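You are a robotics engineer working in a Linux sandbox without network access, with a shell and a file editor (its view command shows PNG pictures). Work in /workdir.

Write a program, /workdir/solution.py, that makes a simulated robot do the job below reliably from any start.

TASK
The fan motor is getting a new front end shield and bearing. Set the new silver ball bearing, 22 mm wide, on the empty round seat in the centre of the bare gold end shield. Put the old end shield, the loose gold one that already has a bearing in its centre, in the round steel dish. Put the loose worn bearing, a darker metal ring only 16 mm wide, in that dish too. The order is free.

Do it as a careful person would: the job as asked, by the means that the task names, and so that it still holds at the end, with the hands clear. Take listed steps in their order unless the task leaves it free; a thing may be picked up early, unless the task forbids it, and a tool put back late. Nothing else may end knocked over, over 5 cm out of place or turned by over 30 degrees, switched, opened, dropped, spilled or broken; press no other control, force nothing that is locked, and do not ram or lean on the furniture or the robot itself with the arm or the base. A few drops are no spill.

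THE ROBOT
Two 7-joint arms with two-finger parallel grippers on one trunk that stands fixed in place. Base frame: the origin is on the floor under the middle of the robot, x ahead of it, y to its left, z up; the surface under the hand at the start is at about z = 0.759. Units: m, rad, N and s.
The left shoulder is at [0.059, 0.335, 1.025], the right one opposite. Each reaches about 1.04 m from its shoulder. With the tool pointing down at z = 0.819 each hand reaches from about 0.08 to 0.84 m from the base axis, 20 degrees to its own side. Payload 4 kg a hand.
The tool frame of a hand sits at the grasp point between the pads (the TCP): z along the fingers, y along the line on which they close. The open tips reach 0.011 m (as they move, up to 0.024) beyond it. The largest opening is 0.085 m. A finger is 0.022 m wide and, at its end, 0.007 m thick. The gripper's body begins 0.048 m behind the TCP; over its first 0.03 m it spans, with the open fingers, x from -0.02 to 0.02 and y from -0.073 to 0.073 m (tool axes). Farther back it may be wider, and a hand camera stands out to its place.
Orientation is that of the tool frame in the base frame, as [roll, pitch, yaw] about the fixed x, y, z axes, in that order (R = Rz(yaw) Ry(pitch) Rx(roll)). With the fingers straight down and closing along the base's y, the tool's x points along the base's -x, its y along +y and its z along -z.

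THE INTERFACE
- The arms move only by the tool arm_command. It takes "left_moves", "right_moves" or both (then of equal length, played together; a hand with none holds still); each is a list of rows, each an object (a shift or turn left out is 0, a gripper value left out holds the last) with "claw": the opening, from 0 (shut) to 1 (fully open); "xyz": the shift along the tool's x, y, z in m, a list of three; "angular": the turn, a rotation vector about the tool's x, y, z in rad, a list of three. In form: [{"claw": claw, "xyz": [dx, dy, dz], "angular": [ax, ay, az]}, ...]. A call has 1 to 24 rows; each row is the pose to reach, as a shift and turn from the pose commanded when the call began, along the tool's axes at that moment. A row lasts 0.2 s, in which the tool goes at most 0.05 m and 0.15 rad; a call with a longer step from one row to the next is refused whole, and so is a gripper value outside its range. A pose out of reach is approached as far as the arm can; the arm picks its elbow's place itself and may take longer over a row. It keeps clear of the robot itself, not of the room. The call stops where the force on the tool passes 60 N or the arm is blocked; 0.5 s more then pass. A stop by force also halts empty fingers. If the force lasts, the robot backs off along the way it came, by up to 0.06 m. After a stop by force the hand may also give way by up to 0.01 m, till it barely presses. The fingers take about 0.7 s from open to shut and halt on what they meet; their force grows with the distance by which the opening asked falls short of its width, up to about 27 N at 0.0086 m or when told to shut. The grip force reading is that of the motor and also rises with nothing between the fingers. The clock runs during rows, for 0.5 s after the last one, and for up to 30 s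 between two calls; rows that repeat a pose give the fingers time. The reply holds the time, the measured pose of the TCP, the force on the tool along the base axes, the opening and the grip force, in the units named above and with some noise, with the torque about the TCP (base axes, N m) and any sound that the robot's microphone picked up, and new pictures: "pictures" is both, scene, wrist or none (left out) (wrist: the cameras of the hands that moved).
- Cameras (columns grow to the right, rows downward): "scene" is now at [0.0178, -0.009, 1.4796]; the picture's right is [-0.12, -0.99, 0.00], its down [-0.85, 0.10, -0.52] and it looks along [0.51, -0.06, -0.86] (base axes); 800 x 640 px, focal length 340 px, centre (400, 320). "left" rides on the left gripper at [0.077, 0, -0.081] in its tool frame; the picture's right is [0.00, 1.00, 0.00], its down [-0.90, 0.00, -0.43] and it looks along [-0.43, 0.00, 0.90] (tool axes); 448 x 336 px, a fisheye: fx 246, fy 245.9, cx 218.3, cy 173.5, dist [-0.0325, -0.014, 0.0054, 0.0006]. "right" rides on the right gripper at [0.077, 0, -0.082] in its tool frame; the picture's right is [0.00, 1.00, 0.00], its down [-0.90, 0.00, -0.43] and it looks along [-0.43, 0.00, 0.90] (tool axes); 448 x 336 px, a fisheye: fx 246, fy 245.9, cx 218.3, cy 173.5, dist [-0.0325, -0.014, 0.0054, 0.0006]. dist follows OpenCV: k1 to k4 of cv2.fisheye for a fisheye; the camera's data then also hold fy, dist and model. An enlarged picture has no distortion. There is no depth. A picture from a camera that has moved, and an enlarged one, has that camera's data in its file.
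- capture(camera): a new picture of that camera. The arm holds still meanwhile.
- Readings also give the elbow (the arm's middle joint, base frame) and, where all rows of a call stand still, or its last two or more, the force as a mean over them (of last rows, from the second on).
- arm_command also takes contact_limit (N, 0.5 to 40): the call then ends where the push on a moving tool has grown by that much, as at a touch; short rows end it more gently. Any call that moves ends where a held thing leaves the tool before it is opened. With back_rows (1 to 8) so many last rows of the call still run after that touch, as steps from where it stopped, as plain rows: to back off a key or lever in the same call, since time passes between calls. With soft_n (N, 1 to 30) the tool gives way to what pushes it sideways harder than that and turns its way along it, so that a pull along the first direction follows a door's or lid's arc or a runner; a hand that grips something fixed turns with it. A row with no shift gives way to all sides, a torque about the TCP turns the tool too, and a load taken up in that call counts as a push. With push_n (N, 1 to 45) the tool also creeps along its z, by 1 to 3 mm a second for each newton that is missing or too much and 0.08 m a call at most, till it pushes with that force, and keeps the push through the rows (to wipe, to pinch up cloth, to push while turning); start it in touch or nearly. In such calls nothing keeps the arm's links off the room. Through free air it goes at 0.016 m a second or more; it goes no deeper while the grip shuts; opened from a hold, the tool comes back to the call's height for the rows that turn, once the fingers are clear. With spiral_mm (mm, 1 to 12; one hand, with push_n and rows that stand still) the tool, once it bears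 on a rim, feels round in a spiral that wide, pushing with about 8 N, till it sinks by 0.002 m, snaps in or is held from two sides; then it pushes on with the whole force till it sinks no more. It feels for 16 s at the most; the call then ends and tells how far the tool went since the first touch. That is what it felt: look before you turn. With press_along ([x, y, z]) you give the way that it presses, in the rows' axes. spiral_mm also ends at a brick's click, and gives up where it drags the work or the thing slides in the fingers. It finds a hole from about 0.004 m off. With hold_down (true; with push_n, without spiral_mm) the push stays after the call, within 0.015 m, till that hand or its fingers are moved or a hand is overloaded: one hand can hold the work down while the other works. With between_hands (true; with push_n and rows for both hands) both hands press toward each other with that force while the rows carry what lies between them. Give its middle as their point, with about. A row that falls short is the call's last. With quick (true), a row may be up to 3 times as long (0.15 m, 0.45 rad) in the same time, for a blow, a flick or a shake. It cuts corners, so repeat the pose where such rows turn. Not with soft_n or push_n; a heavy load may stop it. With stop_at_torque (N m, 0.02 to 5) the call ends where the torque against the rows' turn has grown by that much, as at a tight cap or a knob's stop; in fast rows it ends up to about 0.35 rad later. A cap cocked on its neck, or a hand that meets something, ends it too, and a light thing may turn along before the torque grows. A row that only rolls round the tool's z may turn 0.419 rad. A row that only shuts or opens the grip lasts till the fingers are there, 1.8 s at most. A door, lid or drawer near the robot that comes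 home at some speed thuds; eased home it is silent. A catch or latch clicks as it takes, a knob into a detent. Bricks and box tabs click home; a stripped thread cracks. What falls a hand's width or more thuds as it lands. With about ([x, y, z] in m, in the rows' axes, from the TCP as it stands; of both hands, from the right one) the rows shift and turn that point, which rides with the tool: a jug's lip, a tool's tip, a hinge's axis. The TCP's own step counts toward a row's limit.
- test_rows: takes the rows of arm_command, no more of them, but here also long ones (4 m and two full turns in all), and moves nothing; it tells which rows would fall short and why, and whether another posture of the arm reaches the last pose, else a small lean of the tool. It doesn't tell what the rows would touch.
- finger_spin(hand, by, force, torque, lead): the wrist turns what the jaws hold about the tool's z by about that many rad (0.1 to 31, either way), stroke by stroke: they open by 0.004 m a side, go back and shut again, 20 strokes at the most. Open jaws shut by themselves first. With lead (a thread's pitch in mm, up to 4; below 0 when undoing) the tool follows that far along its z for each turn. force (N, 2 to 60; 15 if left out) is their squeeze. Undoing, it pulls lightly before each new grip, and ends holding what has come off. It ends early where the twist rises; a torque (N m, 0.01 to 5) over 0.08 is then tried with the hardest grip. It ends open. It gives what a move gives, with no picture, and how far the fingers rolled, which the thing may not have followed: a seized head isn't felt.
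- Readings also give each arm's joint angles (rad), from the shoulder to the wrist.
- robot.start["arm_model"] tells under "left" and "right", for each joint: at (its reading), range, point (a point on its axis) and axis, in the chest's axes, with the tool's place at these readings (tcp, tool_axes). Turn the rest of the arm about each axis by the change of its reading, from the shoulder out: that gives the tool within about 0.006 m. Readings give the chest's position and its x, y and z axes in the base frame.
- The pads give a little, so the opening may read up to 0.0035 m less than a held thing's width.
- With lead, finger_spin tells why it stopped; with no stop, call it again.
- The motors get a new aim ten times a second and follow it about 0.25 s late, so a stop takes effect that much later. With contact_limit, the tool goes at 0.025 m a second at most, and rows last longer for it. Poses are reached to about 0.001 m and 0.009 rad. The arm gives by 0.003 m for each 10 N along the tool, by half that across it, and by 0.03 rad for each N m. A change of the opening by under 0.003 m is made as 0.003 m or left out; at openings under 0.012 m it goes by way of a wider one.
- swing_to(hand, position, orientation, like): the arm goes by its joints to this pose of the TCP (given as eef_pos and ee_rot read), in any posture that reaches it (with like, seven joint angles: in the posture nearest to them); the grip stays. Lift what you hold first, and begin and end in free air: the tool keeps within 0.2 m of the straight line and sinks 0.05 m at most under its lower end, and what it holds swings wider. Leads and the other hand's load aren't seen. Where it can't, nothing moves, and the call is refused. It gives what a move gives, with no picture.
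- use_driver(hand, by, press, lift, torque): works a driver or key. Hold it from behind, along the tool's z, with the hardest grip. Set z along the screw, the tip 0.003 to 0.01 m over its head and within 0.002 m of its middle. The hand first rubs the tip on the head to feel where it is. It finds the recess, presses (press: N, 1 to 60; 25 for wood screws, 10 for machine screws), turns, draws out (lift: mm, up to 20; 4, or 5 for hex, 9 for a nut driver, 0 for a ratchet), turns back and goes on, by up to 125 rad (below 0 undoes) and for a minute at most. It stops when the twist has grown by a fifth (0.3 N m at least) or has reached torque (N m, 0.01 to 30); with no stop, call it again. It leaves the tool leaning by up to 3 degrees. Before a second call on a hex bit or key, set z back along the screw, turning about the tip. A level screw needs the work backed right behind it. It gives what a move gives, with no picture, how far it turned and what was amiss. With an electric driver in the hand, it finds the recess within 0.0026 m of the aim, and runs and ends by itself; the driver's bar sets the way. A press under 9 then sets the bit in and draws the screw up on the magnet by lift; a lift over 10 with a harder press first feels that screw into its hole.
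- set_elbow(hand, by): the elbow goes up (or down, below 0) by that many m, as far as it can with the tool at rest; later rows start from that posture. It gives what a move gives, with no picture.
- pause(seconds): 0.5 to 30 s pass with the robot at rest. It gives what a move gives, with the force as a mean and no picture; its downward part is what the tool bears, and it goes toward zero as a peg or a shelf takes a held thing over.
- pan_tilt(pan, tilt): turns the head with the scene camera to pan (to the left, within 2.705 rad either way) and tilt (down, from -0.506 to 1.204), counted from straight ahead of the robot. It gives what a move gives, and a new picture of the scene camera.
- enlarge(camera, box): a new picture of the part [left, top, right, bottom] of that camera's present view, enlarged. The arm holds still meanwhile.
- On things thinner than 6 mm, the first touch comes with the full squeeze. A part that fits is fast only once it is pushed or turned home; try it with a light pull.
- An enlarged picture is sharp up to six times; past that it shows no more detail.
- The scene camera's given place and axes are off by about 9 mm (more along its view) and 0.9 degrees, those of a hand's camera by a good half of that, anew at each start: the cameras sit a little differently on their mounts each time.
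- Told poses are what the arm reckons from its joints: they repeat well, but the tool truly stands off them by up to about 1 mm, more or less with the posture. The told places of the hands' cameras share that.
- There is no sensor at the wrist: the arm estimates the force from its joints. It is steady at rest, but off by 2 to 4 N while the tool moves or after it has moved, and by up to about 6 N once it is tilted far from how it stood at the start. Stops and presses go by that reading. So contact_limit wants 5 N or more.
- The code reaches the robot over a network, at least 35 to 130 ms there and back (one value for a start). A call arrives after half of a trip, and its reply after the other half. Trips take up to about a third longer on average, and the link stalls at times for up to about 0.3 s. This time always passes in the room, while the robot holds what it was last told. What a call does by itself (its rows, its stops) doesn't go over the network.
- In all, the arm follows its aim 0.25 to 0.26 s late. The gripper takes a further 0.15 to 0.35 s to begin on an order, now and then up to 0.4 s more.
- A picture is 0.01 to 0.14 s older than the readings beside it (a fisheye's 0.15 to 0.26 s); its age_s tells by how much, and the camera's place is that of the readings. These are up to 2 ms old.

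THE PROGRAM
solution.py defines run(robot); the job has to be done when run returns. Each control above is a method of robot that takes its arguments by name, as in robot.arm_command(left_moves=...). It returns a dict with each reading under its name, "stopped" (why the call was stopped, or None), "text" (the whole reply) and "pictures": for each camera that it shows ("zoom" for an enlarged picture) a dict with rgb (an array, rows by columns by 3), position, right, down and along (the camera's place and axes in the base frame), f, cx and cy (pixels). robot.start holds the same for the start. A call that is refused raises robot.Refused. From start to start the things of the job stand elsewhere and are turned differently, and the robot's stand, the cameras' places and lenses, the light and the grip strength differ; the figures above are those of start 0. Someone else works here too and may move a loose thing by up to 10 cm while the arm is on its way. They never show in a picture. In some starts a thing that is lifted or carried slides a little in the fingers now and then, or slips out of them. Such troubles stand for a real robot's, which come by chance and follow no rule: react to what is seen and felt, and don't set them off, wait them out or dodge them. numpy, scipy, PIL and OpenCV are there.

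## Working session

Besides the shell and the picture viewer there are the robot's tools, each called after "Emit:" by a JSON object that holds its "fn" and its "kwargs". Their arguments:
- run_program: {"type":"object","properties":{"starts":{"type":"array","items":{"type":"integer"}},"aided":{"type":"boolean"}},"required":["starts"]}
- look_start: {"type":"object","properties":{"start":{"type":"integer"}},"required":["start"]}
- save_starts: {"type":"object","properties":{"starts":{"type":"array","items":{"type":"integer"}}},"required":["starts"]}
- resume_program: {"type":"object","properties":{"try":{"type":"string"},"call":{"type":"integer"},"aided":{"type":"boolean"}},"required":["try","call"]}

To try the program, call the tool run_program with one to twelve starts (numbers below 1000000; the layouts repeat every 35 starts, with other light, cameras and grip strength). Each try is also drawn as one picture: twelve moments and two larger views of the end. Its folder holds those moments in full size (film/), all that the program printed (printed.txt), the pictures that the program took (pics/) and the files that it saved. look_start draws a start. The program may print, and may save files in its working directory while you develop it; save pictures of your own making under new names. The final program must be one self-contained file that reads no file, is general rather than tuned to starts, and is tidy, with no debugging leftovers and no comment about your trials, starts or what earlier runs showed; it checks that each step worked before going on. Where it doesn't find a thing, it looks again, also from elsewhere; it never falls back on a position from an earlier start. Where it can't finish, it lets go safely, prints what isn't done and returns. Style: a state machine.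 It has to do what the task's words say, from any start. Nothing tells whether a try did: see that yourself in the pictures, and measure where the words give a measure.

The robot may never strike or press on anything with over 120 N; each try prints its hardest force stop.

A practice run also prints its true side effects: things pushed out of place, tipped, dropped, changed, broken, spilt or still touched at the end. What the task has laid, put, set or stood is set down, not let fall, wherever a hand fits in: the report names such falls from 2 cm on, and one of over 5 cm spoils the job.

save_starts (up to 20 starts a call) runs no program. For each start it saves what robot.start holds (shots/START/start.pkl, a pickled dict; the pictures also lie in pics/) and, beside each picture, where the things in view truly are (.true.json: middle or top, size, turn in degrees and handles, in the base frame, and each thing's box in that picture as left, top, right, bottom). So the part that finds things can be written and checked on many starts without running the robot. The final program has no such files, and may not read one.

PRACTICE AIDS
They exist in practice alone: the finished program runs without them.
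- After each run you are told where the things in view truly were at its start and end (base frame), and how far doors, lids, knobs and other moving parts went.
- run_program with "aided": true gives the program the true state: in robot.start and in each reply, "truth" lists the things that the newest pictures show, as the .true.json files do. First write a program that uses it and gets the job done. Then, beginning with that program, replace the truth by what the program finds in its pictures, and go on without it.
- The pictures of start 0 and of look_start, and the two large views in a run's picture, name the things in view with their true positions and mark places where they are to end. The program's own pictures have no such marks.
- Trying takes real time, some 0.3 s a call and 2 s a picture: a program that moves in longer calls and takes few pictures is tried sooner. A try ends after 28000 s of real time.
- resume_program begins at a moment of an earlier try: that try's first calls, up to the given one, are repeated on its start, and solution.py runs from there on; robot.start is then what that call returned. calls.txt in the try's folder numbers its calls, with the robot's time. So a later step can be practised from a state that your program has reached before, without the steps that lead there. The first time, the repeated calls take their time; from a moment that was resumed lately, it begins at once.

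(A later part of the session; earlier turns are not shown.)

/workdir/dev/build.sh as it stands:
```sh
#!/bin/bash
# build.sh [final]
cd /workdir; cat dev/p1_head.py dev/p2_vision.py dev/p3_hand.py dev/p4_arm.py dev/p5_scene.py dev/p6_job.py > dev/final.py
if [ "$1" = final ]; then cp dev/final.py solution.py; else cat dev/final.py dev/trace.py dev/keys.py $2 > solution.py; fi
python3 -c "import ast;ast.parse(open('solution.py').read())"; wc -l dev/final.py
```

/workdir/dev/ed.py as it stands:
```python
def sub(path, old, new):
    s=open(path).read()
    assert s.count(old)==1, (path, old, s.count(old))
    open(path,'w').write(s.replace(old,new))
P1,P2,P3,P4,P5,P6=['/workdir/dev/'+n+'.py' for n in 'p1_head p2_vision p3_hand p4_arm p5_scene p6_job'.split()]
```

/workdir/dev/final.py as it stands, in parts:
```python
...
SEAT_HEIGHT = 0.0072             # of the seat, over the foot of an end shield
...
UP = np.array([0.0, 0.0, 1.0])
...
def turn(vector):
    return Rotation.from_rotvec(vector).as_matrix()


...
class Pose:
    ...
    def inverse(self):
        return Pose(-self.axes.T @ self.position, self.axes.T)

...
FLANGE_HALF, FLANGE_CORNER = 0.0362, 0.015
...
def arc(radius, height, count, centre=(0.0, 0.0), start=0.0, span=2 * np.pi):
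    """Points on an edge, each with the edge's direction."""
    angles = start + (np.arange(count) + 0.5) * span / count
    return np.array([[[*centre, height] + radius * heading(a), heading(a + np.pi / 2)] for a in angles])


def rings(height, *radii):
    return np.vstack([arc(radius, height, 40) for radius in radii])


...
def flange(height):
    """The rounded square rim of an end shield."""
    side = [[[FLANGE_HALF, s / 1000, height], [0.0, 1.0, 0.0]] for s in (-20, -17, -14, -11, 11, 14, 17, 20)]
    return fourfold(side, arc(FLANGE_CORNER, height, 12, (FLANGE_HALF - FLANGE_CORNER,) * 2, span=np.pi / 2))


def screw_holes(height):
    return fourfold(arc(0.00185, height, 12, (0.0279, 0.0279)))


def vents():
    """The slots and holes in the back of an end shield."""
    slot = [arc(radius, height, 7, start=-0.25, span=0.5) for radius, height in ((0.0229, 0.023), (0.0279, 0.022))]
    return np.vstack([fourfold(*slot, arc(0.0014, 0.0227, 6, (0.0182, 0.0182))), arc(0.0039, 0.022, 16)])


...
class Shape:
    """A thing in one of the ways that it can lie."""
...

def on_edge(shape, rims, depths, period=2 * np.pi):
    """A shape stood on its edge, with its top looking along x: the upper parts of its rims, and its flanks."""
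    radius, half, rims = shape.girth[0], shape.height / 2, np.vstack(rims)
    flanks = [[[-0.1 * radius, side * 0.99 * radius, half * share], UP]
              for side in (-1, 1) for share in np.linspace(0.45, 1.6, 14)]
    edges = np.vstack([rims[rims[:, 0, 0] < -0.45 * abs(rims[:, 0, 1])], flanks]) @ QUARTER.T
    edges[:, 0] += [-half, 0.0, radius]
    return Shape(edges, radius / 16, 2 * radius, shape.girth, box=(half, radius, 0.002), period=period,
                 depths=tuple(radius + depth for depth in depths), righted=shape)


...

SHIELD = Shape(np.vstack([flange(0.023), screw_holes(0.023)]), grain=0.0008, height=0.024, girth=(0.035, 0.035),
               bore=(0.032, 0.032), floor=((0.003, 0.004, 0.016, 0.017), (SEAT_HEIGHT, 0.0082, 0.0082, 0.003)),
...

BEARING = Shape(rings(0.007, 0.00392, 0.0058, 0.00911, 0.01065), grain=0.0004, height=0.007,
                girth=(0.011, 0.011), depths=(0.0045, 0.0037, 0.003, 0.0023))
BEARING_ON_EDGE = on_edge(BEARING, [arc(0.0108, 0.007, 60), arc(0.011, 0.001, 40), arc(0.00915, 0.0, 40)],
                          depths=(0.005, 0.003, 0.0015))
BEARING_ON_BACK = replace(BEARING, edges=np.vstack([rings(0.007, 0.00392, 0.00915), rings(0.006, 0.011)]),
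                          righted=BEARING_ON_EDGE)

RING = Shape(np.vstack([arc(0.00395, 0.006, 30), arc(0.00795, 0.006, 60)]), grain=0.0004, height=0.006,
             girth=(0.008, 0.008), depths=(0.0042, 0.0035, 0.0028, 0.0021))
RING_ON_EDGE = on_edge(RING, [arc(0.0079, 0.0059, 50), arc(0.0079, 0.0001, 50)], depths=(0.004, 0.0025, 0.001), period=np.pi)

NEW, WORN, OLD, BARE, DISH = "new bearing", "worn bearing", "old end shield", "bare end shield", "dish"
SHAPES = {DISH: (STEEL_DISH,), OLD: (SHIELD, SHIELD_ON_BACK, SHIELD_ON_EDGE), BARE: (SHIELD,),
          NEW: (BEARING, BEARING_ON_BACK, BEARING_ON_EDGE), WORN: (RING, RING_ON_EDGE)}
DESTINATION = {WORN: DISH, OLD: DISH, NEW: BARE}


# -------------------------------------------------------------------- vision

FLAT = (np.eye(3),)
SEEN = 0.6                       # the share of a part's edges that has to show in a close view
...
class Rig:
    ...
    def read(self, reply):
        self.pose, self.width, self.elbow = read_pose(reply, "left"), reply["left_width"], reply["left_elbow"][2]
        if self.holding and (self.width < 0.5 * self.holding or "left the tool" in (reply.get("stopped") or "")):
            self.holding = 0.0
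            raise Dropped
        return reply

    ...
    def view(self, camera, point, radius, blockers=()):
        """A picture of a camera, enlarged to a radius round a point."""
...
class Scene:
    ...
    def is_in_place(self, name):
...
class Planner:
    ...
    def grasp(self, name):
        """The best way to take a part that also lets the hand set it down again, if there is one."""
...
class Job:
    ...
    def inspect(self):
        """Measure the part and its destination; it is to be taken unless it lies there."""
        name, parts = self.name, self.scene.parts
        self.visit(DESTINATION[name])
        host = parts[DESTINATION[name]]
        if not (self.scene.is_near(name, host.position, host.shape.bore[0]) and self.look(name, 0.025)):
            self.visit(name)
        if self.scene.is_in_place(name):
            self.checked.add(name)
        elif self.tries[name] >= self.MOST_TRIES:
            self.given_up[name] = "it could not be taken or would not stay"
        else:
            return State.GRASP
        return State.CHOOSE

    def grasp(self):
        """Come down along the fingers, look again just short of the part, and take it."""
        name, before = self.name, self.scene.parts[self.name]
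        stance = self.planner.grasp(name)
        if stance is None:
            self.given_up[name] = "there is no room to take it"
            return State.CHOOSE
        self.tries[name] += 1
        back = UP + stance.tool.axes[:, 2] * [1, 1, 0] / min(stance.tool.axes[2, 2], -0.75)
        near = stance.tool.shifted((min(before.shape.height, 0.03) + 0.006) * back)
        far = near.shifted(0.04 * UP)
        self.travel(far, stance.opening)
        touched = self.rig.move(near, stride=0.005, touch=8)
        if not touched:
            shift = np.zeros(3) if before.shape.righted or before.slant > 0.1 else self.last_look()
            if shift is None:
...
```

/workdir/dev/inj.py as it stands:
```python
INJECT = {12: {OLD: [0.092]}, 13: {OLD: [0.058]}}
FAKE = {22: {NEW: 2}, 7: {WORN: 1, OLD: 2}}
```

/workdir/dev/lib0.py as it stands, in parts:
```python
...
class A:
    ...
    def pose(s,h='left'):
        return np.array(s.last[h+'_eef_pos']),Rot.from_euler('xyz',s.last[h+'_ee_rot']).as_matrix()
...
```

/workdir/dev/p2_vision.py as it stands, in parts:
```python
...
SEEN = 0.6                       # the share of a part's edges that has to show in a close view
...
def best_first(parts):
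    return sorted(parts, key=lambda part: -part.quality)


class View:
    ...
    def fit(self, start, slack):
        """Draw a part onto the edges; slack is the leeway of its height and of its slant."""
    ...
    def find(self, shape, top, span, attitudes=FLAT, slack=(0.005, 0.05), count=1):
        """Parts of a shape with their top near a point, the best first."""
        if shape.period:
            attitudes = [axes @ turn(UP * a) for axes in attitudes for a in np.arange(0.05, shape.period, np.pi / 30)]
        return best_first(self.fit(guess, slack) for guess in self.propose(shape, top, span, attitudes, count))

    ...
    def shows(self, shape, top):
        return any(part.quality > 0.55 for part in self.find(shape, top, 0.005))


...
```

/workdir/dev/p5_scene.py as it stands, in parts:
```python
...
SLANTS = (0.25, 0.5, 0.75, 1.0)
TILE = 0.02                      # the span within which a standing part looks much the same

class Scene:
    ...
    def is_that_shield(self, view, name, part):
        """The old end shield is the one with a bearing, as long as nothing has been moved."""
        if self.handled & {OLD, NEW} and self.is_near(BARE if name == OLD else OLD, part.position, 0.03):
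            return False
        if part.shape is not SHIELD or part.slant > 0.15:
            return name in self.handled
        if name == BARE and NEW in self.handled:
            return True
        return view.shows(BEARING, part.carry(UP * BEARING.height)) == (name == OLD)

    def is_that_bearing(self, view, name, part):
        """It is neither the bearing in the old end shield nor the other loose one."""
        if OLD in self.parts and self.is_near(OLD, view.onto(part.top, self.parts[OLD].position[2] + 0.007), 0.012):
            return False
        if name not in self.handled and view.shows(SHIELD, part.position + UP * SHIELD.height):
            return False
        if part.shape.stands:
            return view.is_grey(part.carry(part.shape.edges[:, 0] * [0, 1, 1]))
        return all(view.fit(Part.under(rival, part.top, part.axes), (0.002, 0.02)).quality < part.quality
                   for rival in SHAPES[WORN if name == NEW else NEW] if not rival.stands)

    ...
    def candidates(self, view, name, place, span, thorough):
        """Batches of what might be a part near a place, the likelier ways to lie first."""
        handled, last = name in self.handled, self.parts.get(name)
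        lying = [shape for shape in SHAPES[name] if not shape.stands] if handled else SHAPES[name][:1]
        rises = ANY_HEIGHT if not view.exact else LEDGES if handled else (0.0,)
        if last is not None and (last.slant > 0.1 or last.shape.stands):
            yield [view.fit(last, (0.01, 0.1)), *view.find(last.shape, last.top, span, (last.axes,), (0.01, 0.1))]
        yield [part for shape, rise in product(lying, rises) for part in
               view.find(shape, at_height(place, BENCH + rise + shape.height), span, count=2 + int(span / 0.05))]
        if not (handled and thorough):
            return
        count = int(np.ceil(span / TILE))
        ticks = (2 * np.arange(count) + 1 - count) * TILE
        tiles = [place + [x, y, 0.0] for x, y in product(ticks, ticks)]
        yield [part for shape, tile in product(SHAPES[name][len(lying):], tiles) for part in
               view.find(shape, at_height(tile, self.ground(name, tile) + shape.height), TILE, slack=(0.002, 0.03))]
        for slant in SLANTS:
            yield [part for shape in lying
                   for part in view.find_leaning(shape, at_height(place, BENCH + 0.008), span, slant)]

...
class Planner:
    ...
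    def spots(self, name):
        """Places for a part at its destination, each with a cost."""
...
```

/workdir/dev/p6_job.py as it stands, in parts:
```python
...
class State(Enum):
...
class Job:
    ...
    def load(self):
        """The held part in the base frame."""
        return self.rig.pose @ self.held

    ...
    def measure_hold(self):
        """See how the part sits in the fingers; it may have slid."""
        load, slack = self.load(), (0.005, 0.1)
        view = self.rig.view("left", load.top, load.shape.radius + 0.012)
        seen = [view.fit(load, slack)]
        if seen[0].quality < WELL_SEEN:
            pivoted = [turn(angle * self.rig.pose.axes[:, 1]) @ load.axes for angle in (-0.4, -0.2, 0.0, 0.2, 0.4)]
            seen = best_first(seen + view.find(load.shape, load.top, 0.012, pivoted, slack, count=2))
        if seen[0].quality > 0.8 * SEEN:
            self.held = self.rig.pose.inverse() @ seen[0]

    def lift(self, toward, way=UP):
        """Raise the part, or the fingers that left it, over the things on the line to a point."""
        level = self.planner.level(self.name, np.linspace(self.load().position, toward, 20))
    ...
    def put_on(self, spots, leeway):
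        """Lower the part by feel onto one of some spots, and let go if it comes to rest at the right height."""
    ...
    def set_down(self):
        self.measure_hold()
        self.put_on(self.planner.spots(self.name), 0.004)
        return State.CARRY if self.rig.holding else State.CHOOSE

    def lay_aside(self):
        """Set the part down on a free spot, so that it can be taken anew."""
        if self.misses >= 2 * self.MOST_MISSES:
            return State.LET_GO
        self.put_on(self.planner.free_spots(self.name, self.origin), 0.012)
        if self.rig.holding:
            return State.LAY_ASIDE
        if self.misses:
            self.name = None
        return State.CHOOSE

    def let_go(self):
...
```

```bash
cd /workdir && cp -r dev/p?_*.py /tmp/ && mkdir -p dev/v3 && cp dev/p?_*.py dev/v3/ && cat > /tmp/edit.py <<'E'
exec(open('dev/ed.py').read())
s=open(P1).read()
a=s.index("SHIELD = Shape(np.vstack([flange(0.023)"); b=s.index("NEW, WORN, OLD, BARE, DISH =")
s=s[:a]+'''BEARING = Shape(rings(0.007, 0.00392, 0.0058, 0.00911, 0.01065), grain=0.0004, height=0.007,
                girth=(0.011, 0.011), depths=(0.0045, 0.0037, 0.003, 0.0023))
BEARING_ON_EDGE = on_edge(BEARING, [arc(0.0108, 0.0068, 50), arc(0.0108, 0.0002, 50)], np.pi, (0.005, 0.003, 0.0015))
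BEARING_ON_BACK = replace(BEARING, edges=np.vstack([rings(0.007, 0.00392, 0.00915), rings(0.006, 0.011)]),
                          righted=BEARING_ON_EDGE)

RING = Shape(np.vstack([arc(0.00395, 0.006, 30), arc(0.00795, 0.006, 60)]), grain=0.0004, height=0.006,
             girth=(0.008, 0.008), depths=(0.0042, 0.0035, 0.0028, 0.0021))
RING_ON_EDGE = on_edge(RING, [arc(0.0079, 0.0059, 50), arc(0.0079, 0.0001, 50)], np.pi, (0.004, 0.0025, 0.001))

BARE_SHIELD = Shape(np.vstack([flange(0.023), screw_holes(0.023)]), grain=0.0008, height=0.024,
                    girth=(0.035, 0.035), bore=(0.032, 0.032), box=(FLANGE_HALF, FLANGE_HALF, FLANGE_CORNER),
                    floor=((0.003, 0.004, 0.016, 0.017), (SEAT_HEIGHT, 0.0082, 0.0082, 0.003)), period=np.pi / 2)
SHIELD = replace(BARE_SHIELD, edges=np.vstack([BARE_SHIELD.edges, BEARING.edges[::3]]), depths=(0.013, 0.009))
LEANING_SHIELD = replace(SHIELD, edges=np.vstack([BARE_SHIELD.edges, arc(0.033, 0.024, 60)]), grain=0.0018)
SHIELD_ON_EDGE = on_edge(SHIELD, [flange(0.024), flange(0.022), arc(0.034, 0.0015, 110)], 2 * np.pi, (0.01, 0.004))
SHIELD_ON_BACK = replace(SHIELD, edges=np.vstack([flange(0.001), screw_holes(0.001), vents()]), bore=(-1.0, -1.0),
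                         depths=(0.018, 0.014), righted=SHIELD_ON_EDGE)

'''+s[b:]
open(P1,'w').write(s)
sub(P1,"def on_edge(shape, rims, depths, period=2 * np.pi):","def on_edge(shape, rims, period, depths):")
sub(P1,"BARE: (SHIELD,),","BARE: (BARE_SHIELD,),")
sub(P5,"        if part.shape is not SHIELD or part.slant > 0.15:","        if part.shape.righted or part.slant > 0.15:")
sub(P5,"view.shows(SHIELD, part.position + UP * SHIELD.height)","view.shows(BARE_SHIELD, part.position + UP * SHIELD.height)")
sub(P5,'''        if last is not None and (last.slant > 0.1 or last.shape.stands):
            yield [view.fit(last, (0.01, 0.1)), *view.find(last.shape, last.top, span, (last.axes,), (0.01, 0.1))]
''','''        if last is not None and (last.slant > 0.1 or last.shape.stands):
            slack = STANDING_SLACK if last.shape.stands else (0.01, 0.1)
            yield [view.fit(last, slack), *view.find(last.shape, last.top, span, (last.axes,), slack)]
''')
sub(P5,"TILE, slack=(0.002, 0.03))]","TILE, slack=STANDING_SLACK)]")
sub(P5,'''TILE = 0.02 ''','''STANDING_SLACK = (0.001, 0.03)   # seen from above, a part on its edge tells little of its height and slant
TILE = 0.02 ''')
sub(P6,'''            pivoted = [turn(angle * self.rig.pose.axes[:, 1]) @ load.axes for angle in (-0.4, -0.2, 0.0, 0.2, 0.4)]
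            seen = best_first(seen + view.find(load.shape, load.top, 0.012, pivoted, slack, count=2))
        if seen[0].quality > 0.8 * SEEN:
            self.held = self.rig.pose.inverse() @ seen[0]
''','''            pivoted = [turn(angle * self.rig.pose.axes[:, 1]) @ load.axes for angle in (-0.4, -0.2, 0.0, 0.2, 0.4)]
            for sunk in (0.0, 0.3 * load.shape.height):
                seen += view.find(load.shape, load.top - sunk * UP, 0.012, pivoted, slack, count=2)
        best = best_first(seen)[0]
        if best.quality > 0.8 * SEEN:
            self.held = self.rig.pose.inverse() @ best
''')
sub(P6,"self.put_on(self.planner.spots(self.name), 0.004)","self.put_on(self.planner.spots(self.name), max(0.004, self.held.shape.height / 2))")
sub(P6,'''        if self.misses:
            self.name = None
        return State.CHOOSE
''','''        if self.held.shape.stands:
            return State.GRASP
        if self.misses:
            self.name = None
        return State.CHOOSE
''')
E
python3 /tmp/edit.py && dev/build.sh dev dev/inj.py && grep -n "SHIELD" dev/p2_vision.py dev/p5_scene.py dev/p6_job.py; cat dev/e7.py | head -40; time python3 dev/e9.py 0 | tail -30
```

```text
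1404 dev/final.py
dev/p2_vision.py:163:        coarse = LEANING_SHIELD if shape is SHIELD else replace(shape, grain=max(shape.grain, shape.radius / 25))
dev/p5_scene.py:3:LEDGES = (0.0, SEAT_HEIGHT, DISH_FLOOR, SHIELD.height, STEEL_DISH.height)  # where a part may lie, over the bench
dev/p5_scene.py:61:        if name not in self.handled and view.shows(BARE_SHIELD, part.position + UP * SHIELD.height):
dev/p5_scene.py:179:    if shape is SHIELD:          # astride its wall
dev/p5_scene.py:327:        return max([BENCH + SHIELD.height, *tops]) + 0.013
# survey on all stored head views
exec(open('/workdir/dev/ev.py').read())
cv2.setNumThreads(1)
runs=[r for r in sorted(glob.glob('runs/01[012]_*')) if not sys.argv[2:] or r.split('start')[1] in sys.argv[2:]][int(sys.argv[1])::2]
for r in runs:
    V=[vload(r+'/v00%d.pkl'%k,handled=()) for k in (7,9)]; T={}
    for f in sorted(glob.glob(r+'/v0*.pkl'))[:14][::-1]: T.update(load(f)['truth'])
    sc=V[0][1]; sc.parts={}; out=[]; t0=time.time()
    for name in SHAPES:
        seen=best_first(p for v,_,d in V for p in sc.sightings(v,name,d['point'],0.22,least=0.4))
        if seen:
            top=seen[0].top; sc.note(name,seen[0])
            e=1000*apart(top,foot(T[TN[name]])); wrong=[p.quality for p in seen if apart(p.top,foot(T[TN[name]]))>0.05]
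            out.append('%s %.2f/%.2f %3.0f%s'%(name[:4],seen[0].quality,max(wrong,default=0),e,'!' if e>40 else ' '))
        else: out.append(name[:4]+' MISSING!     ')
    print(r[5:].ljust(12),'|'.join(out),'%.0fs'%(time.time()-t0),flush=True)
011_start11 42 worn bearing span 0.025 0s: [ 0.665  -0.1687  0.76  ] q0.91 sl0 err [-1.  -0.7  0. ] tilt 180
      inplace False plan cost 96.6 w 0.016 open 0.030 [ 0.6666 -0.1556  0.784 ] tilt 33 az -97 9s
011_start11 154 old end shield span 0.042 2s: [ 0.5372 -0.0327  0.76  ] q0.91B sl0 err [ 0.2 -0.7 -0. ] tilt 180
      inplace False plan cost 9.6 w 0.070 open 0.085 [ 0.5393 -0.0317  0.7828] tilt -25 az 26 0s
011_start11 170 old end shield span 0.090 21s: NOT SEEN tilt 180
011_start11 230 new bearing span 0.039 1s: [0.5892 0.0986 0.76  ] q0.90B sl0 err [-0.8 -0.4  0. ] tilt 180
      inplace False plan cost 14.9 w 0.022 open 0.036 [0.5907 0.0945 0.7873] tilt -29 az -70 3s
011_start11 247 new bearing span 0.026 0s: [0.5995 0.0993 0.76  ] q0.99B sl0 err [-0.5 -0.7  0. ] tilt 180
      inplace False plan cost 15.3 w 0.022 open 0.036 [0.6004 0.0938 0.787 ] tilt -25 az -81 2s
011_start12 66 old end shield span 0.052 3s: [ 0.7927 -0.077   0.76  ] q0.86 sl0 err [-0.3  0.  -0. ] tilt 0
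      inplace False plan cost 20.4 w 0.005 open 0.023 [ 0.8078 -0.0467  0.7983] tilt 30 az -39 1s
011_start13 61 old end shield span 0.025 2s: [ 0.6657 -0.1225  0.8021] q0.81 sl0 err [0.6 0.5 0.1] tilt 0
      inplace False plan cost 0.7 w 0.070 open 0.085 [ 0.6629 -0.1203  0.8289] tilt 13 az -41 1s
011_start13 168 new bearing span 0.025 1s: [0.5997 0.051  0.7612] q0.81 sl5 err [ 0.7  1.3 -4.8] tilt 15
      inplace False plan cost 54.5 w 0.022 open 0.036 [0.6002 0.0534 0.7896] tilt -1 az -5 9s
011_start18 62 old end shield span 0.025 1s: [ 0.7231 -0.1482  0.7791] q0.79 sl8 err [ 0.6 -0.3 -0.5] tilt 10
      inplace False plan cost 17.3 w 0.005 open 0.023 [ 0.7023 -0.1678  0.8179] tilt 26 az -32 1s
012_start32 119 new bearing span 0.025 1s: [0.6569 0.0979 0.7679] q1.00 sl3 err [ 1.1  0.9 -0.1] tilt 3
      inplace False plan cost 8.9 w 0.022 open 0.036 [0.6573 0.098  0.7943] tilt -1 az -22 2s
real	1m2.243s
user	1m1.796s
sys	0m0.291s
```

```bash
cd /workdir && cat > /tmp/edit.py <<'E'
exec(open('dev/ed.py').read())
sub(P6,'''        if self.scene.is_in_place(name):
            self.checked.add(name)
        elif self.tries[name] >= self.MOST_TRIES:
            self.given_up[name] = "it could not be taken or would not stay"
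        else:
            return State.GRASP
        return State.CHOOSE
''','''        if not self.scene.is_in_place(name):
            return State.GRASP
        self.checked.add(name)
        return State.CHOOSE
''')
sub(P6,'''        stance = self.planner.grasp(name)
        if stance is None:
            self.given_up[name] = "there is no room to take it"
            return State.CHOOSE
''','''        stance = self.planner.grasp(name) if self.tries[name] < self.MOST_TRIES else None
        if stance is None:
            self.given_up[name] = "it could not be taken, or would not stay"
            return State.CHOOSE
''')
E
python3 /tmp/edit.py && dev/build.sh dev dev/inj.py; (python3 dev/e7.py 0 > /tmp/a0 2>&1 & python3 dev/e7.py 1 > /tmp/a1 2>&1; wait); cat /tmp/a0 /tmp/a1 | cut -c1-130; python3 dev/e9.py 1 | tail -30
```

```text
1401 dev/final.py
Still running in the background as job /tmp/bash_jobs.1000/481441eadb92 (pid 5565).
```

```bash
cat /tmp/bash_jobs.1000/481441eadb92/stdout | cut -c1-135; cat /tmp/bash_jobs.1000/481441eadb92/stderr | tail
```

```text
1401 dev/final.py
010_start1   dish 0.86/0.00  37 |old  0.62/0.00  38 |bare 0.95/0.00  35 |new  0.78/0.00  35 |worn 0.72/0.43  37  52s
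010_start3   dish 0.81/0.00   2 |old  0.71/0.00   5 |bare 1.00/0.41   5 |new  0.84/0.00   6 |worn 0.83/0.44   6  50s
010_start5   dish 0.86/0.00  16 |old  0.73/0.00  21 |bare 0.98/0.00  18 |new  0.74/0.00  21 |worn 0.81/0.48  22  55s
010_start8   dish 0.88/0.00  16 |old  0.73/0.00  14 |bare 1.00/0.00  16 |new  0.82/0.42  15 |worn 0.84/0.49  12  52s
011_start10  dish 0.84/0.00   7 |old  0.60/0.00   8 |bare 0.91/0.00   8 |new  0.78/0.44   9 |worn 0.73/0.47  10  58s
011_start12  dish 0.84/0.00  16 |old  0.71/0.00  17 |bare 0.84/0.41  15 |new  0.74/0.00  14 |worn 0.70/0.47  14  52s
011_start14  dish 0.92/0.00  12 |old  0.70/0.00  15 |bare 0.99/0.00  13 |new  0.81/0.00  15 |worn 0.78/0.49  18  56s
012_start19  dish 0.87/0.00  14 |old  0.74/0.00  19 |bare 1.00/0.44  16 |new  0.79/0.00  18 |worn 0.84/0.63  19  60s
012_start22  dish 0.82/0.00  24 |old  0.60/0.00  31 |bare 1.00/0.00  23 |new  0.71/0.00  26 |worn 0.70/0.49  33  55s
012_start24  dish 0.88/0.00   3 |old  0.68/0.00   6 |bare 1.00/0.00   5 |new  0.79/0.00   6 |worn 0.72/0.50   6  56s
012_start26  dish 0.88/0.00  14 |old  0.70/0.00  19 |bare 1.00/0.00  17 |new  0.81/0.00  20 |worn 0.77/0.61  22  43s
012_start29  dish 0.86/0.00  25 |old  0.59/0.00  28 |bare 0.98/0.00  24 |new  0.81/0.00  25 |worn 0.73/0.50  28  57s
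012_start32  dish 0.86/0.00  10 |old  0.71/0.00   8 |bare 0.98/0.00   6 |new  0.76/0.00   5 |worn 0.74/0.51   8  58s
010_start15  dish 0.84/0.00   4 |old  0.65/0.00   7 |bare 0.98/0.00   8 |new  0.77/0.00   9 |worn 0.84/0.52   9  54s
010_start4   dish 0.87/0.00  11 |old  0.74/0.00   8 |bare 0.98/0.00  10 |new  0.78/0.00   9 |worn 0.74/0.52   8  50s
010_start6   dish 0.82/0.00   9 |old  0.73/0.00  11 |bare 0.96/0.00   9 |new  0.80/0.42   8 |worn 0.86/0.49   9  56s
010_start9   dish 0.93/0.00  16 |old  0.70/0.00  18 |bare 1.00/0.00  17 |new  0.84/0.00  19 |worn 0.84/0.51  21  55s
011_start11  dish 0.83/0.00  13 |old  0.68/0.00  11 |bare 1.00/0.00  11 |new  0.82/0.00  10 |worn 0.89/0.58  10  54s
011_start13  dish 0.90/0.00  20 |old  0.71/0.00  19 |bare 1.00/0.00  18 |new  0.85/0.49  19 |worn 0.79/0.47  20  53s
011_start18  dish 0.86/0.00  11 |old  0.73/0.00  11 |bare 1.00/0.47  10 |new  0.78/0.44  11 |worn 0.82/0.47  13  55s
012_start21  dish 0.86/0.00  16 |old  0.73/0.00  17 |bare 1.00/0.44  14 |new  0.80/0.41  14 |worn 0.88/0.52  17  60s
012_start23  dish 0.87/0.00  14 |old  0.69/0.00  12 |bare 1.00/0.00  11 |new  0.78/0.00  11 |worn 0.76/0.52  11  55s
012_start25  dish 0.93/0.00  25 |old  0.71/0.00  27 |bare 0.98/0.00  24 |new  0.81/0.43  25 |worn 0.80/0.56  29  56s
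012_start28  dish 0.86/0.00  38 |old  0.74/0.00  37 |bare 0.99/0.00  34 |new  0.77/0.44  34 |worn 0.78/0.42  36  41s
012_start30  dish 0.89/0.00  17 |old  0.71/0.00  12 |bare 1.00/0.00  11 |new  0.81/0.00  10 |worn 0.87/0.54  11  55s
012_start34  dish 0.80/0.00   6 |old  0.73/0.00  10 |bare 0.95/0.00   8 |new  0.78/0.44   8 |worn 0.74/0.51   9  59s
011_start11 142 old end shield span 0.090 19s: [ 0.5951 -0.0873  0.76  ] q0.49E sl0 err [ 58.1 -55.3  23. ] tilt 180
      inplace False plan cost 58.1 w 0.024 open 0.039 [ 0.5951 -0.087   0.8273] tilt 13 az -91 1s
011_start11 157 old end shield span 0.090 22s: NOT SEEN tilt 180
011_start11 173 old end shield span 0.065 3s: [ 0.5373 -0.0326  0.76  ] q0.91B sl0 err [ 0.3 -0.6 -0. ] tilt 180
      inplace False plan cost 9.6 w 0.070 open 0.085 [ 0.5394 -0.0316  0.7828] tilt -25 az 25 0s
011_start11 234 new bearing span 0.025 3s: [0.589 0.099 0.76 ] q0.77B sl0 err [-1. -0.  0.] tilt 180
      inplace False plan cost 14.8 w 0.022 open 0.036 [0.5905 0.0948 0.7873] tilt -29 az -70 3s
011_start11 256 new bearing span 0.025 0s: [0.5995 0.0997 0.76  ] q0.91B sl0 err [-0.5 -0.3  0. ] tilt 180
      inplace False plan cost 15.3 w 0.022 open 0.036 [0.6004 0.0941 0.787 ] tilt -25 az -81 2s
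011_start12 247 new bearing span 0.025 1s: [0.6992 0.0619 0.7839] q0.93 sl0 err [-0.8 -0.1 -0.1] tilt 0
      inplace False plan cost 3.0 w 0.022 open 0.036 [0.6984 0.0622 0.8103] tilt 2 az -23 3s
011_start13 64 old end shield span 0.025 2s: [ 0.6658 -0.1228  0.8017] q0.93 sl0 err [ 0.8  0.3 -0.3] tilt 0
      inplace False plan cost 0.7 w 0.070 open 0.085 [ 0.6632 -0.1204  0.8285] tilt 13 az -41 1s
011_start13 172 new bearing span 0.025 1s: [0.5989 0.0496 0.7658] q0.90 sl15 err [ 0.   0.5 -0.3] tilt 15 || [0.5968 0.0336 0.7701] q0.
      inplace False plan cost 15.0 w 0.022 open 0.036 [0.6027 0.0565 0.7923] tilt 11 az -1 5s
012_start32 115 new bearing span 0.025 1s: [0.6573 0.0974 0.7672] q1.00 sl0 err [ 1.3  0.4 -0.8] tilt 3
      inplace False plan cost 10.1 w 0.022 open 0.036 [0.6577 0.0972 0.7936] tilt -1 az -22 3s
012_start32 128 new bearing span 0.025 2s: [0.6448 0.0619 0.763 ] q0.50E sl0 err [-16.2 -34.1 -44. ] tilt 3
      inplace False plan cost 57.0 w 0.022 open 0.036 [0.6297 0.0544 0.7897] tilt 61 az 26 3s
```

```bash
cd /workdir && cat dev/e10.py; cat > dev/inj.py <<'E'
INJECT = {5: {NEW: [0.012]}, 9: {WORN: [0.085]}}
FAKE = {22: {NEW: 2}, 7: {NEW: 1}}
E
dev/build.sh dev dev/inj.py
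```

```text
exec(open('/workdir/dev/ev.py').read())
cv2.setNumThreads(1)
ALL=(WORN,OLD,NEW)
for r in sorted(glob.glob('runs/012_*'))[int(sys.argv[1])::2]:
    done=set()
    for f in sorted(glob.glob(r+'/v*.pkl')):
        v,sc,d=vload(f,handled=ALL); T=d['truth']
        if not v.exact or len(T)<5 or v.clear.mean()<0.8: continue
        for host,name in ((BARE,NEW),(BARE,WORN),(DISH,WORN),(DISH,NEW),(OLD,WORN),(OLD,NEW)):
            if TN[host] not in T or TN[name] not in T or host not in sc.parts: continue
            h=foot(T[TN[host]])
            if (host,name) in done or apart(d['point'],h)>0.01 or apart(foot(T[TN[name]]),h)<0.08 or apart(sc.parts[host].position,h)>0.01: continue
            if host==BARE and apart(foot(T[TN[NEW]]),h)<0.05: continue
            done.add((host,name)); keep=sc.parts.pop(name,None)
            t0=time.time(); seen=sc.sightings(v,name,at_height(h,BENCH),0.04,least=0.4)
            if keep is not None: sc.parts[name]=keep
            print(f[9:],host[:4],name[:4],'%.0fs'%(time.time()-t0),' || '.join('q%.2f%s sl%.0f r%.0f z%.3f'%(p.quality,tag(p.shape),np.degrees(p.slant),1000*apart(p.position,h),p.position[2]) for p in seen[:3]),flush=True)
1401 dev/final.py
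```

Emit:
{"fn": "run_program", "kwargs": {"starts": [22,7,5,9], "aided": true}}

```text
start 22: the program ran to its end; ended at 395 s after 202 calls; force stops 0; side effects: none; picture: runs/017_start22/film.png
truly, at the start (base frame, m): steel parts dish middle [0.645, -0.227, 0.781], turned -96.0 degrees; front end shield middle [0.79, 0.051, 0.772], turned -38.0 degrees; dish top [0.645, -0.227, 0.774], turned -96.0 degrees; new ball bearing middle [0.67, 0.141, 0.763], turned -66.0 degrees; bearing seat top [0.645, 0.03, 0.767], turned -90.0 degrees; bare end shield middle [0.645, 0.03, 0.772], turned -90.0 degrees; plain yoke clamp middle [0.718, -0.071, 0.763], turned 22.0 degrees
truly, at the end (base frame, m): worn bearing middle [0.674, -0.254, 0.777], turned -130.0 degrees; steel parts dish middle [0.645, -0.227, 0.781], turned -96.0 degrees; front end shield middle [0.638, -0.219, 0.786], turned -44.0 degrees; dish top [0.645, -0.227, 0.774], turned -96.0 degrees; new ball bearing middle [0.644, 0.03, 0.771], turned 177.0 degrees; bearing seat top [0.644, 0.03, 0.767], turned -90.0 degrees
truly, parts that move: right front guard clip turns from 0 (shut) to 90 (open) degrees: 90 at the start, 90 to 90 on the way, 90 at the end; rotor shaft turns from 0 (shut) to 360 (open) degrees: 0 at the start, 0 to 0 on the way, 0 at the end
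cal:Non gra:wor gra:old gra:new [fake] lay:new gra:newE [fake] lay:new gra:newB lay:new Dropped(lay_aside#128) gra:newB lay:new gra:newE lay:new gra:new t395 seat off 0.1

start 7: the program ran to its end; ended at 331 s after 175 calls; force stops 0; side effects: none; picture: runs/017_start7/film.png
truly, at the start (base frame, m): worn bearing middle [0.712, 0.208, 0.763], turned -171.0 degrees; steel parts dish middle [0.615, -0.12, 0.781], turned -90.0 degrees; front end shield middle [0.74, 0.101, 0.772], turned -38.0 degrees; dish top [0.615, -0.12, 0.774], turned -90.0 degrees; new ball bearing middle [0.562, 0.184, 0.763], turned -12.0 degrees; bearing seat top [0.572, 0.084, 0.767], turned 30.0 degrees; bare end shield middle [0.572, 0.084, 0.772], turned 30.0 degrees; left front guard clip middle [0.748, 0.292, 0.838], turned to 90.0 degrees (shut 0.0, open 90.0); motor cover middle [0.814, 0.236, 0.865], turned -3.0 degrees; plain yoke clamp middle [0.668, -0.021, 0.763], turned 22.0 degrees; motor cowl middle [0.85, 0.206, 0.815], turned -95.0 degrees; right front guard clip middle [0.854, 0.122, 0.815], turned to 90.0 degrees (shut 0.0, open 90.0)
truly, at the end (base frame, m): worn bearing middle [0.646, -0.145, 0.777], turned 158.0 degrees; steel parts dish middle [0.615, -0.12, 0.781], turned -90.0 degrees; front end shield middle [0.608, -0.112, 0.786], turned -40.0 degrees; dish top [0.615, -0.12, 0.774], turned -90.0 degrees; new ball bearing middle [0.572, 0.084, 0.771], turned 121.0 degrees; bearing seat top [0.572, 0.084, 0.767], turned 30.0 degrees; meter switch middle [0.616, -0.51, 0.782], turned to 0.0 degrees (shut 0.0, open 90.0); left front guard clip middle [0.748, 0.292, 0.838], turned to 90.0 degrees (shut 0.0, open 90.0)
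truly, parts that move: left front guard clip turns from 0 (shut) to 90 (open) degrees: 90 at the start, 90 to 90 on the way, 90 at the end; right front guard clip turns from 0 (shut) to 90 (open) degrees: 90 at the start, 90 to 90 on the way, 90 at the end; meter switch turns from 0 (shut) to 90 (open) degrees: 0 at the start, 0 to 0 on the way, 0 at the end; rotor shaft turns from 0 (shut) to 360 (open) degrees: 0 at the start, 0 to 0 on the way, 0 at the end
cal:Non gra:wor gra:old gra:new [fake] lay:new gra:newE lay:new gra:newB lay:new Dropped(lay_aside#132) gra:new t331 seat off 0.2

start 5: the program ran to its end; ended at 244 s after 141 calls; force stops 0; side effects: none; picture: runs/017_start5/film.png
truly, at the start (base frame, m): steel parts dish middle [0.665, -0.12, 0.781], turned -90.0 degrees; front end shield middle [0.79, 0.101, 0.772], turned -38.0 degrees; dish top [0.665, -0.12, 0.774], turned -90.0 degrees; new ball bearing middle [0.616, 0.199, 0.763], turned -144.0 degrees; bearing seat top [0.645, 0.08, 0.767], turned -90.0 degrees; bare end shield middle [0.645, 0.08, 0.772], turned -90.0 degrees; plain yoke clamp middle [0.718, -0.021, 0.763], turned 22.0 degrees
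truly, at the end (base frame, m): worn bearing middle [0.695, -0.144, 0.777], turned -128.0 degrees; steel parts dish middle [0.665, -0.12, 0.781], turned -90.0 degrees; front end shield middle [0.66, -0.11, 0.786], turned -37.0 degrees; dish top [0.665, -0.12, 0.774], turned -90.0 degrees; new ball bearing middle [0.646, 0.08, 0.771], turned -107.0 degrees; bearing seat top [0.646, 0.08, 0.767], turned -90.0 degrees
truly, parts that move: left front guard clip turns from 0 (shut) to 90 (open) degrees: 90 at the start, 90 to 90 on the way, 90 at the end; right front guard clip turns from 0 (shut) to 90 (open) degrees: 90 at the start, 90 to 90 on the way, 90 at the end; rotor shaft turns from 0 (shut) to 360 (open) degrees: 0 at the start, 0 to 0 on the way, 0 at the end
cal:Non gra:wor gra:old gra:new [inj 0.012] Dropped(carry#98) gra:new t244 seat off 0.1

start 9: the program ran to its end; ended at 263 s after 152 calls; force stops 0; side effects: none; picture: runs/017_start9/film.png
truly, at the start (base frame, m): worn bearing middle [0.708, 0.144, 0.763], turned -178.0 degrees; steel parts dish middle [0.615, -0.17, 0.781], turned -90.0 degrees; front end shield middle [0.74, 0.051, 0.772], turned -38.0 degrees; dish top [0.615, -0.17, 0.774], turned -90.0 degrees; new ball bearing middle [0.582, 0.115, 0.763], turned 25.0 degrees; bearing seat top [0.595, 0.03, 0.767], turned -90.0 degrees; plain yoke clamp middle [0.668, -0.071, 0.763], turned 22.0 degrees; bare end shield middle [0.595, 0.03, 0.772], turned -90.0 degrees; steel-bushed yoke clamp middle [0.732, -0.304, 0.763], turned -40.0 degrees; cross-head screwdriver middle [0.805, -0.222, 0.771], turned 43.0 degrees; green motor lead middle [0.816, -0.154, 0.768]; base cap middle [0.826, -0.271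, 0.764], turned -90.0 degrees; left front guard clip middle [0.748, 0.242, 0.838], turned to 90.0 degrees (shut 0.0, open 90.0); rotor shaft middle [0.875, -0.097, 0.797], turned to 0.0 degrees (shut 0.0, open 360.0); wound stator middle [0.875, -0.094, 0.797], turned -91.0 degrees
truly, at the end (base frame, m): worn bearing middle [0.643, -0.202, 0.777], turned -151.0 degrees; steel parts dish middle [0.62, -0.181, 0.781], turned -90.0 degrees; front end shield middle [0.607, -0.168, 0.786], turned -42.0 degrees; dish top [0.62, -0.181, 0.774], turned -90.0 degrees; new ball bearing middle [0.595, 0.03, 0.771], turned 17.0 degrees; bearing seat top [0.595, 0.03, 0.767], turned -90.0 degrees; meter switch middle [0.616, -0.56, 0.782], turned to 0.0 degrees (shut 0.0, open 90.0)
truly, parts that move: left front guard clip turns from 0 (shut) to 90 (open) degrees: 90 at the start, 90 to 90 on the way, 90 at the end; rotor shaft turns from 0 (shut) to 360 (open) degrees: 0 at the start, 0 to 0 on the way, 0 at the end; meter switch turns from 0 (shut) to 90 (open) degrees: 0 at the start, 0 to 0 on the way, 0 at the end; right front guard clip turns from 0 (shut) to 90 (open) degrees: 90 at the start, 90 to 90 on the way, 90 at the end
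cal:Non gra:wor [inj 0.085] Dropped(carry#35) gra:wor gra:wor gra:old gra:new t263 seat off 0.2
```

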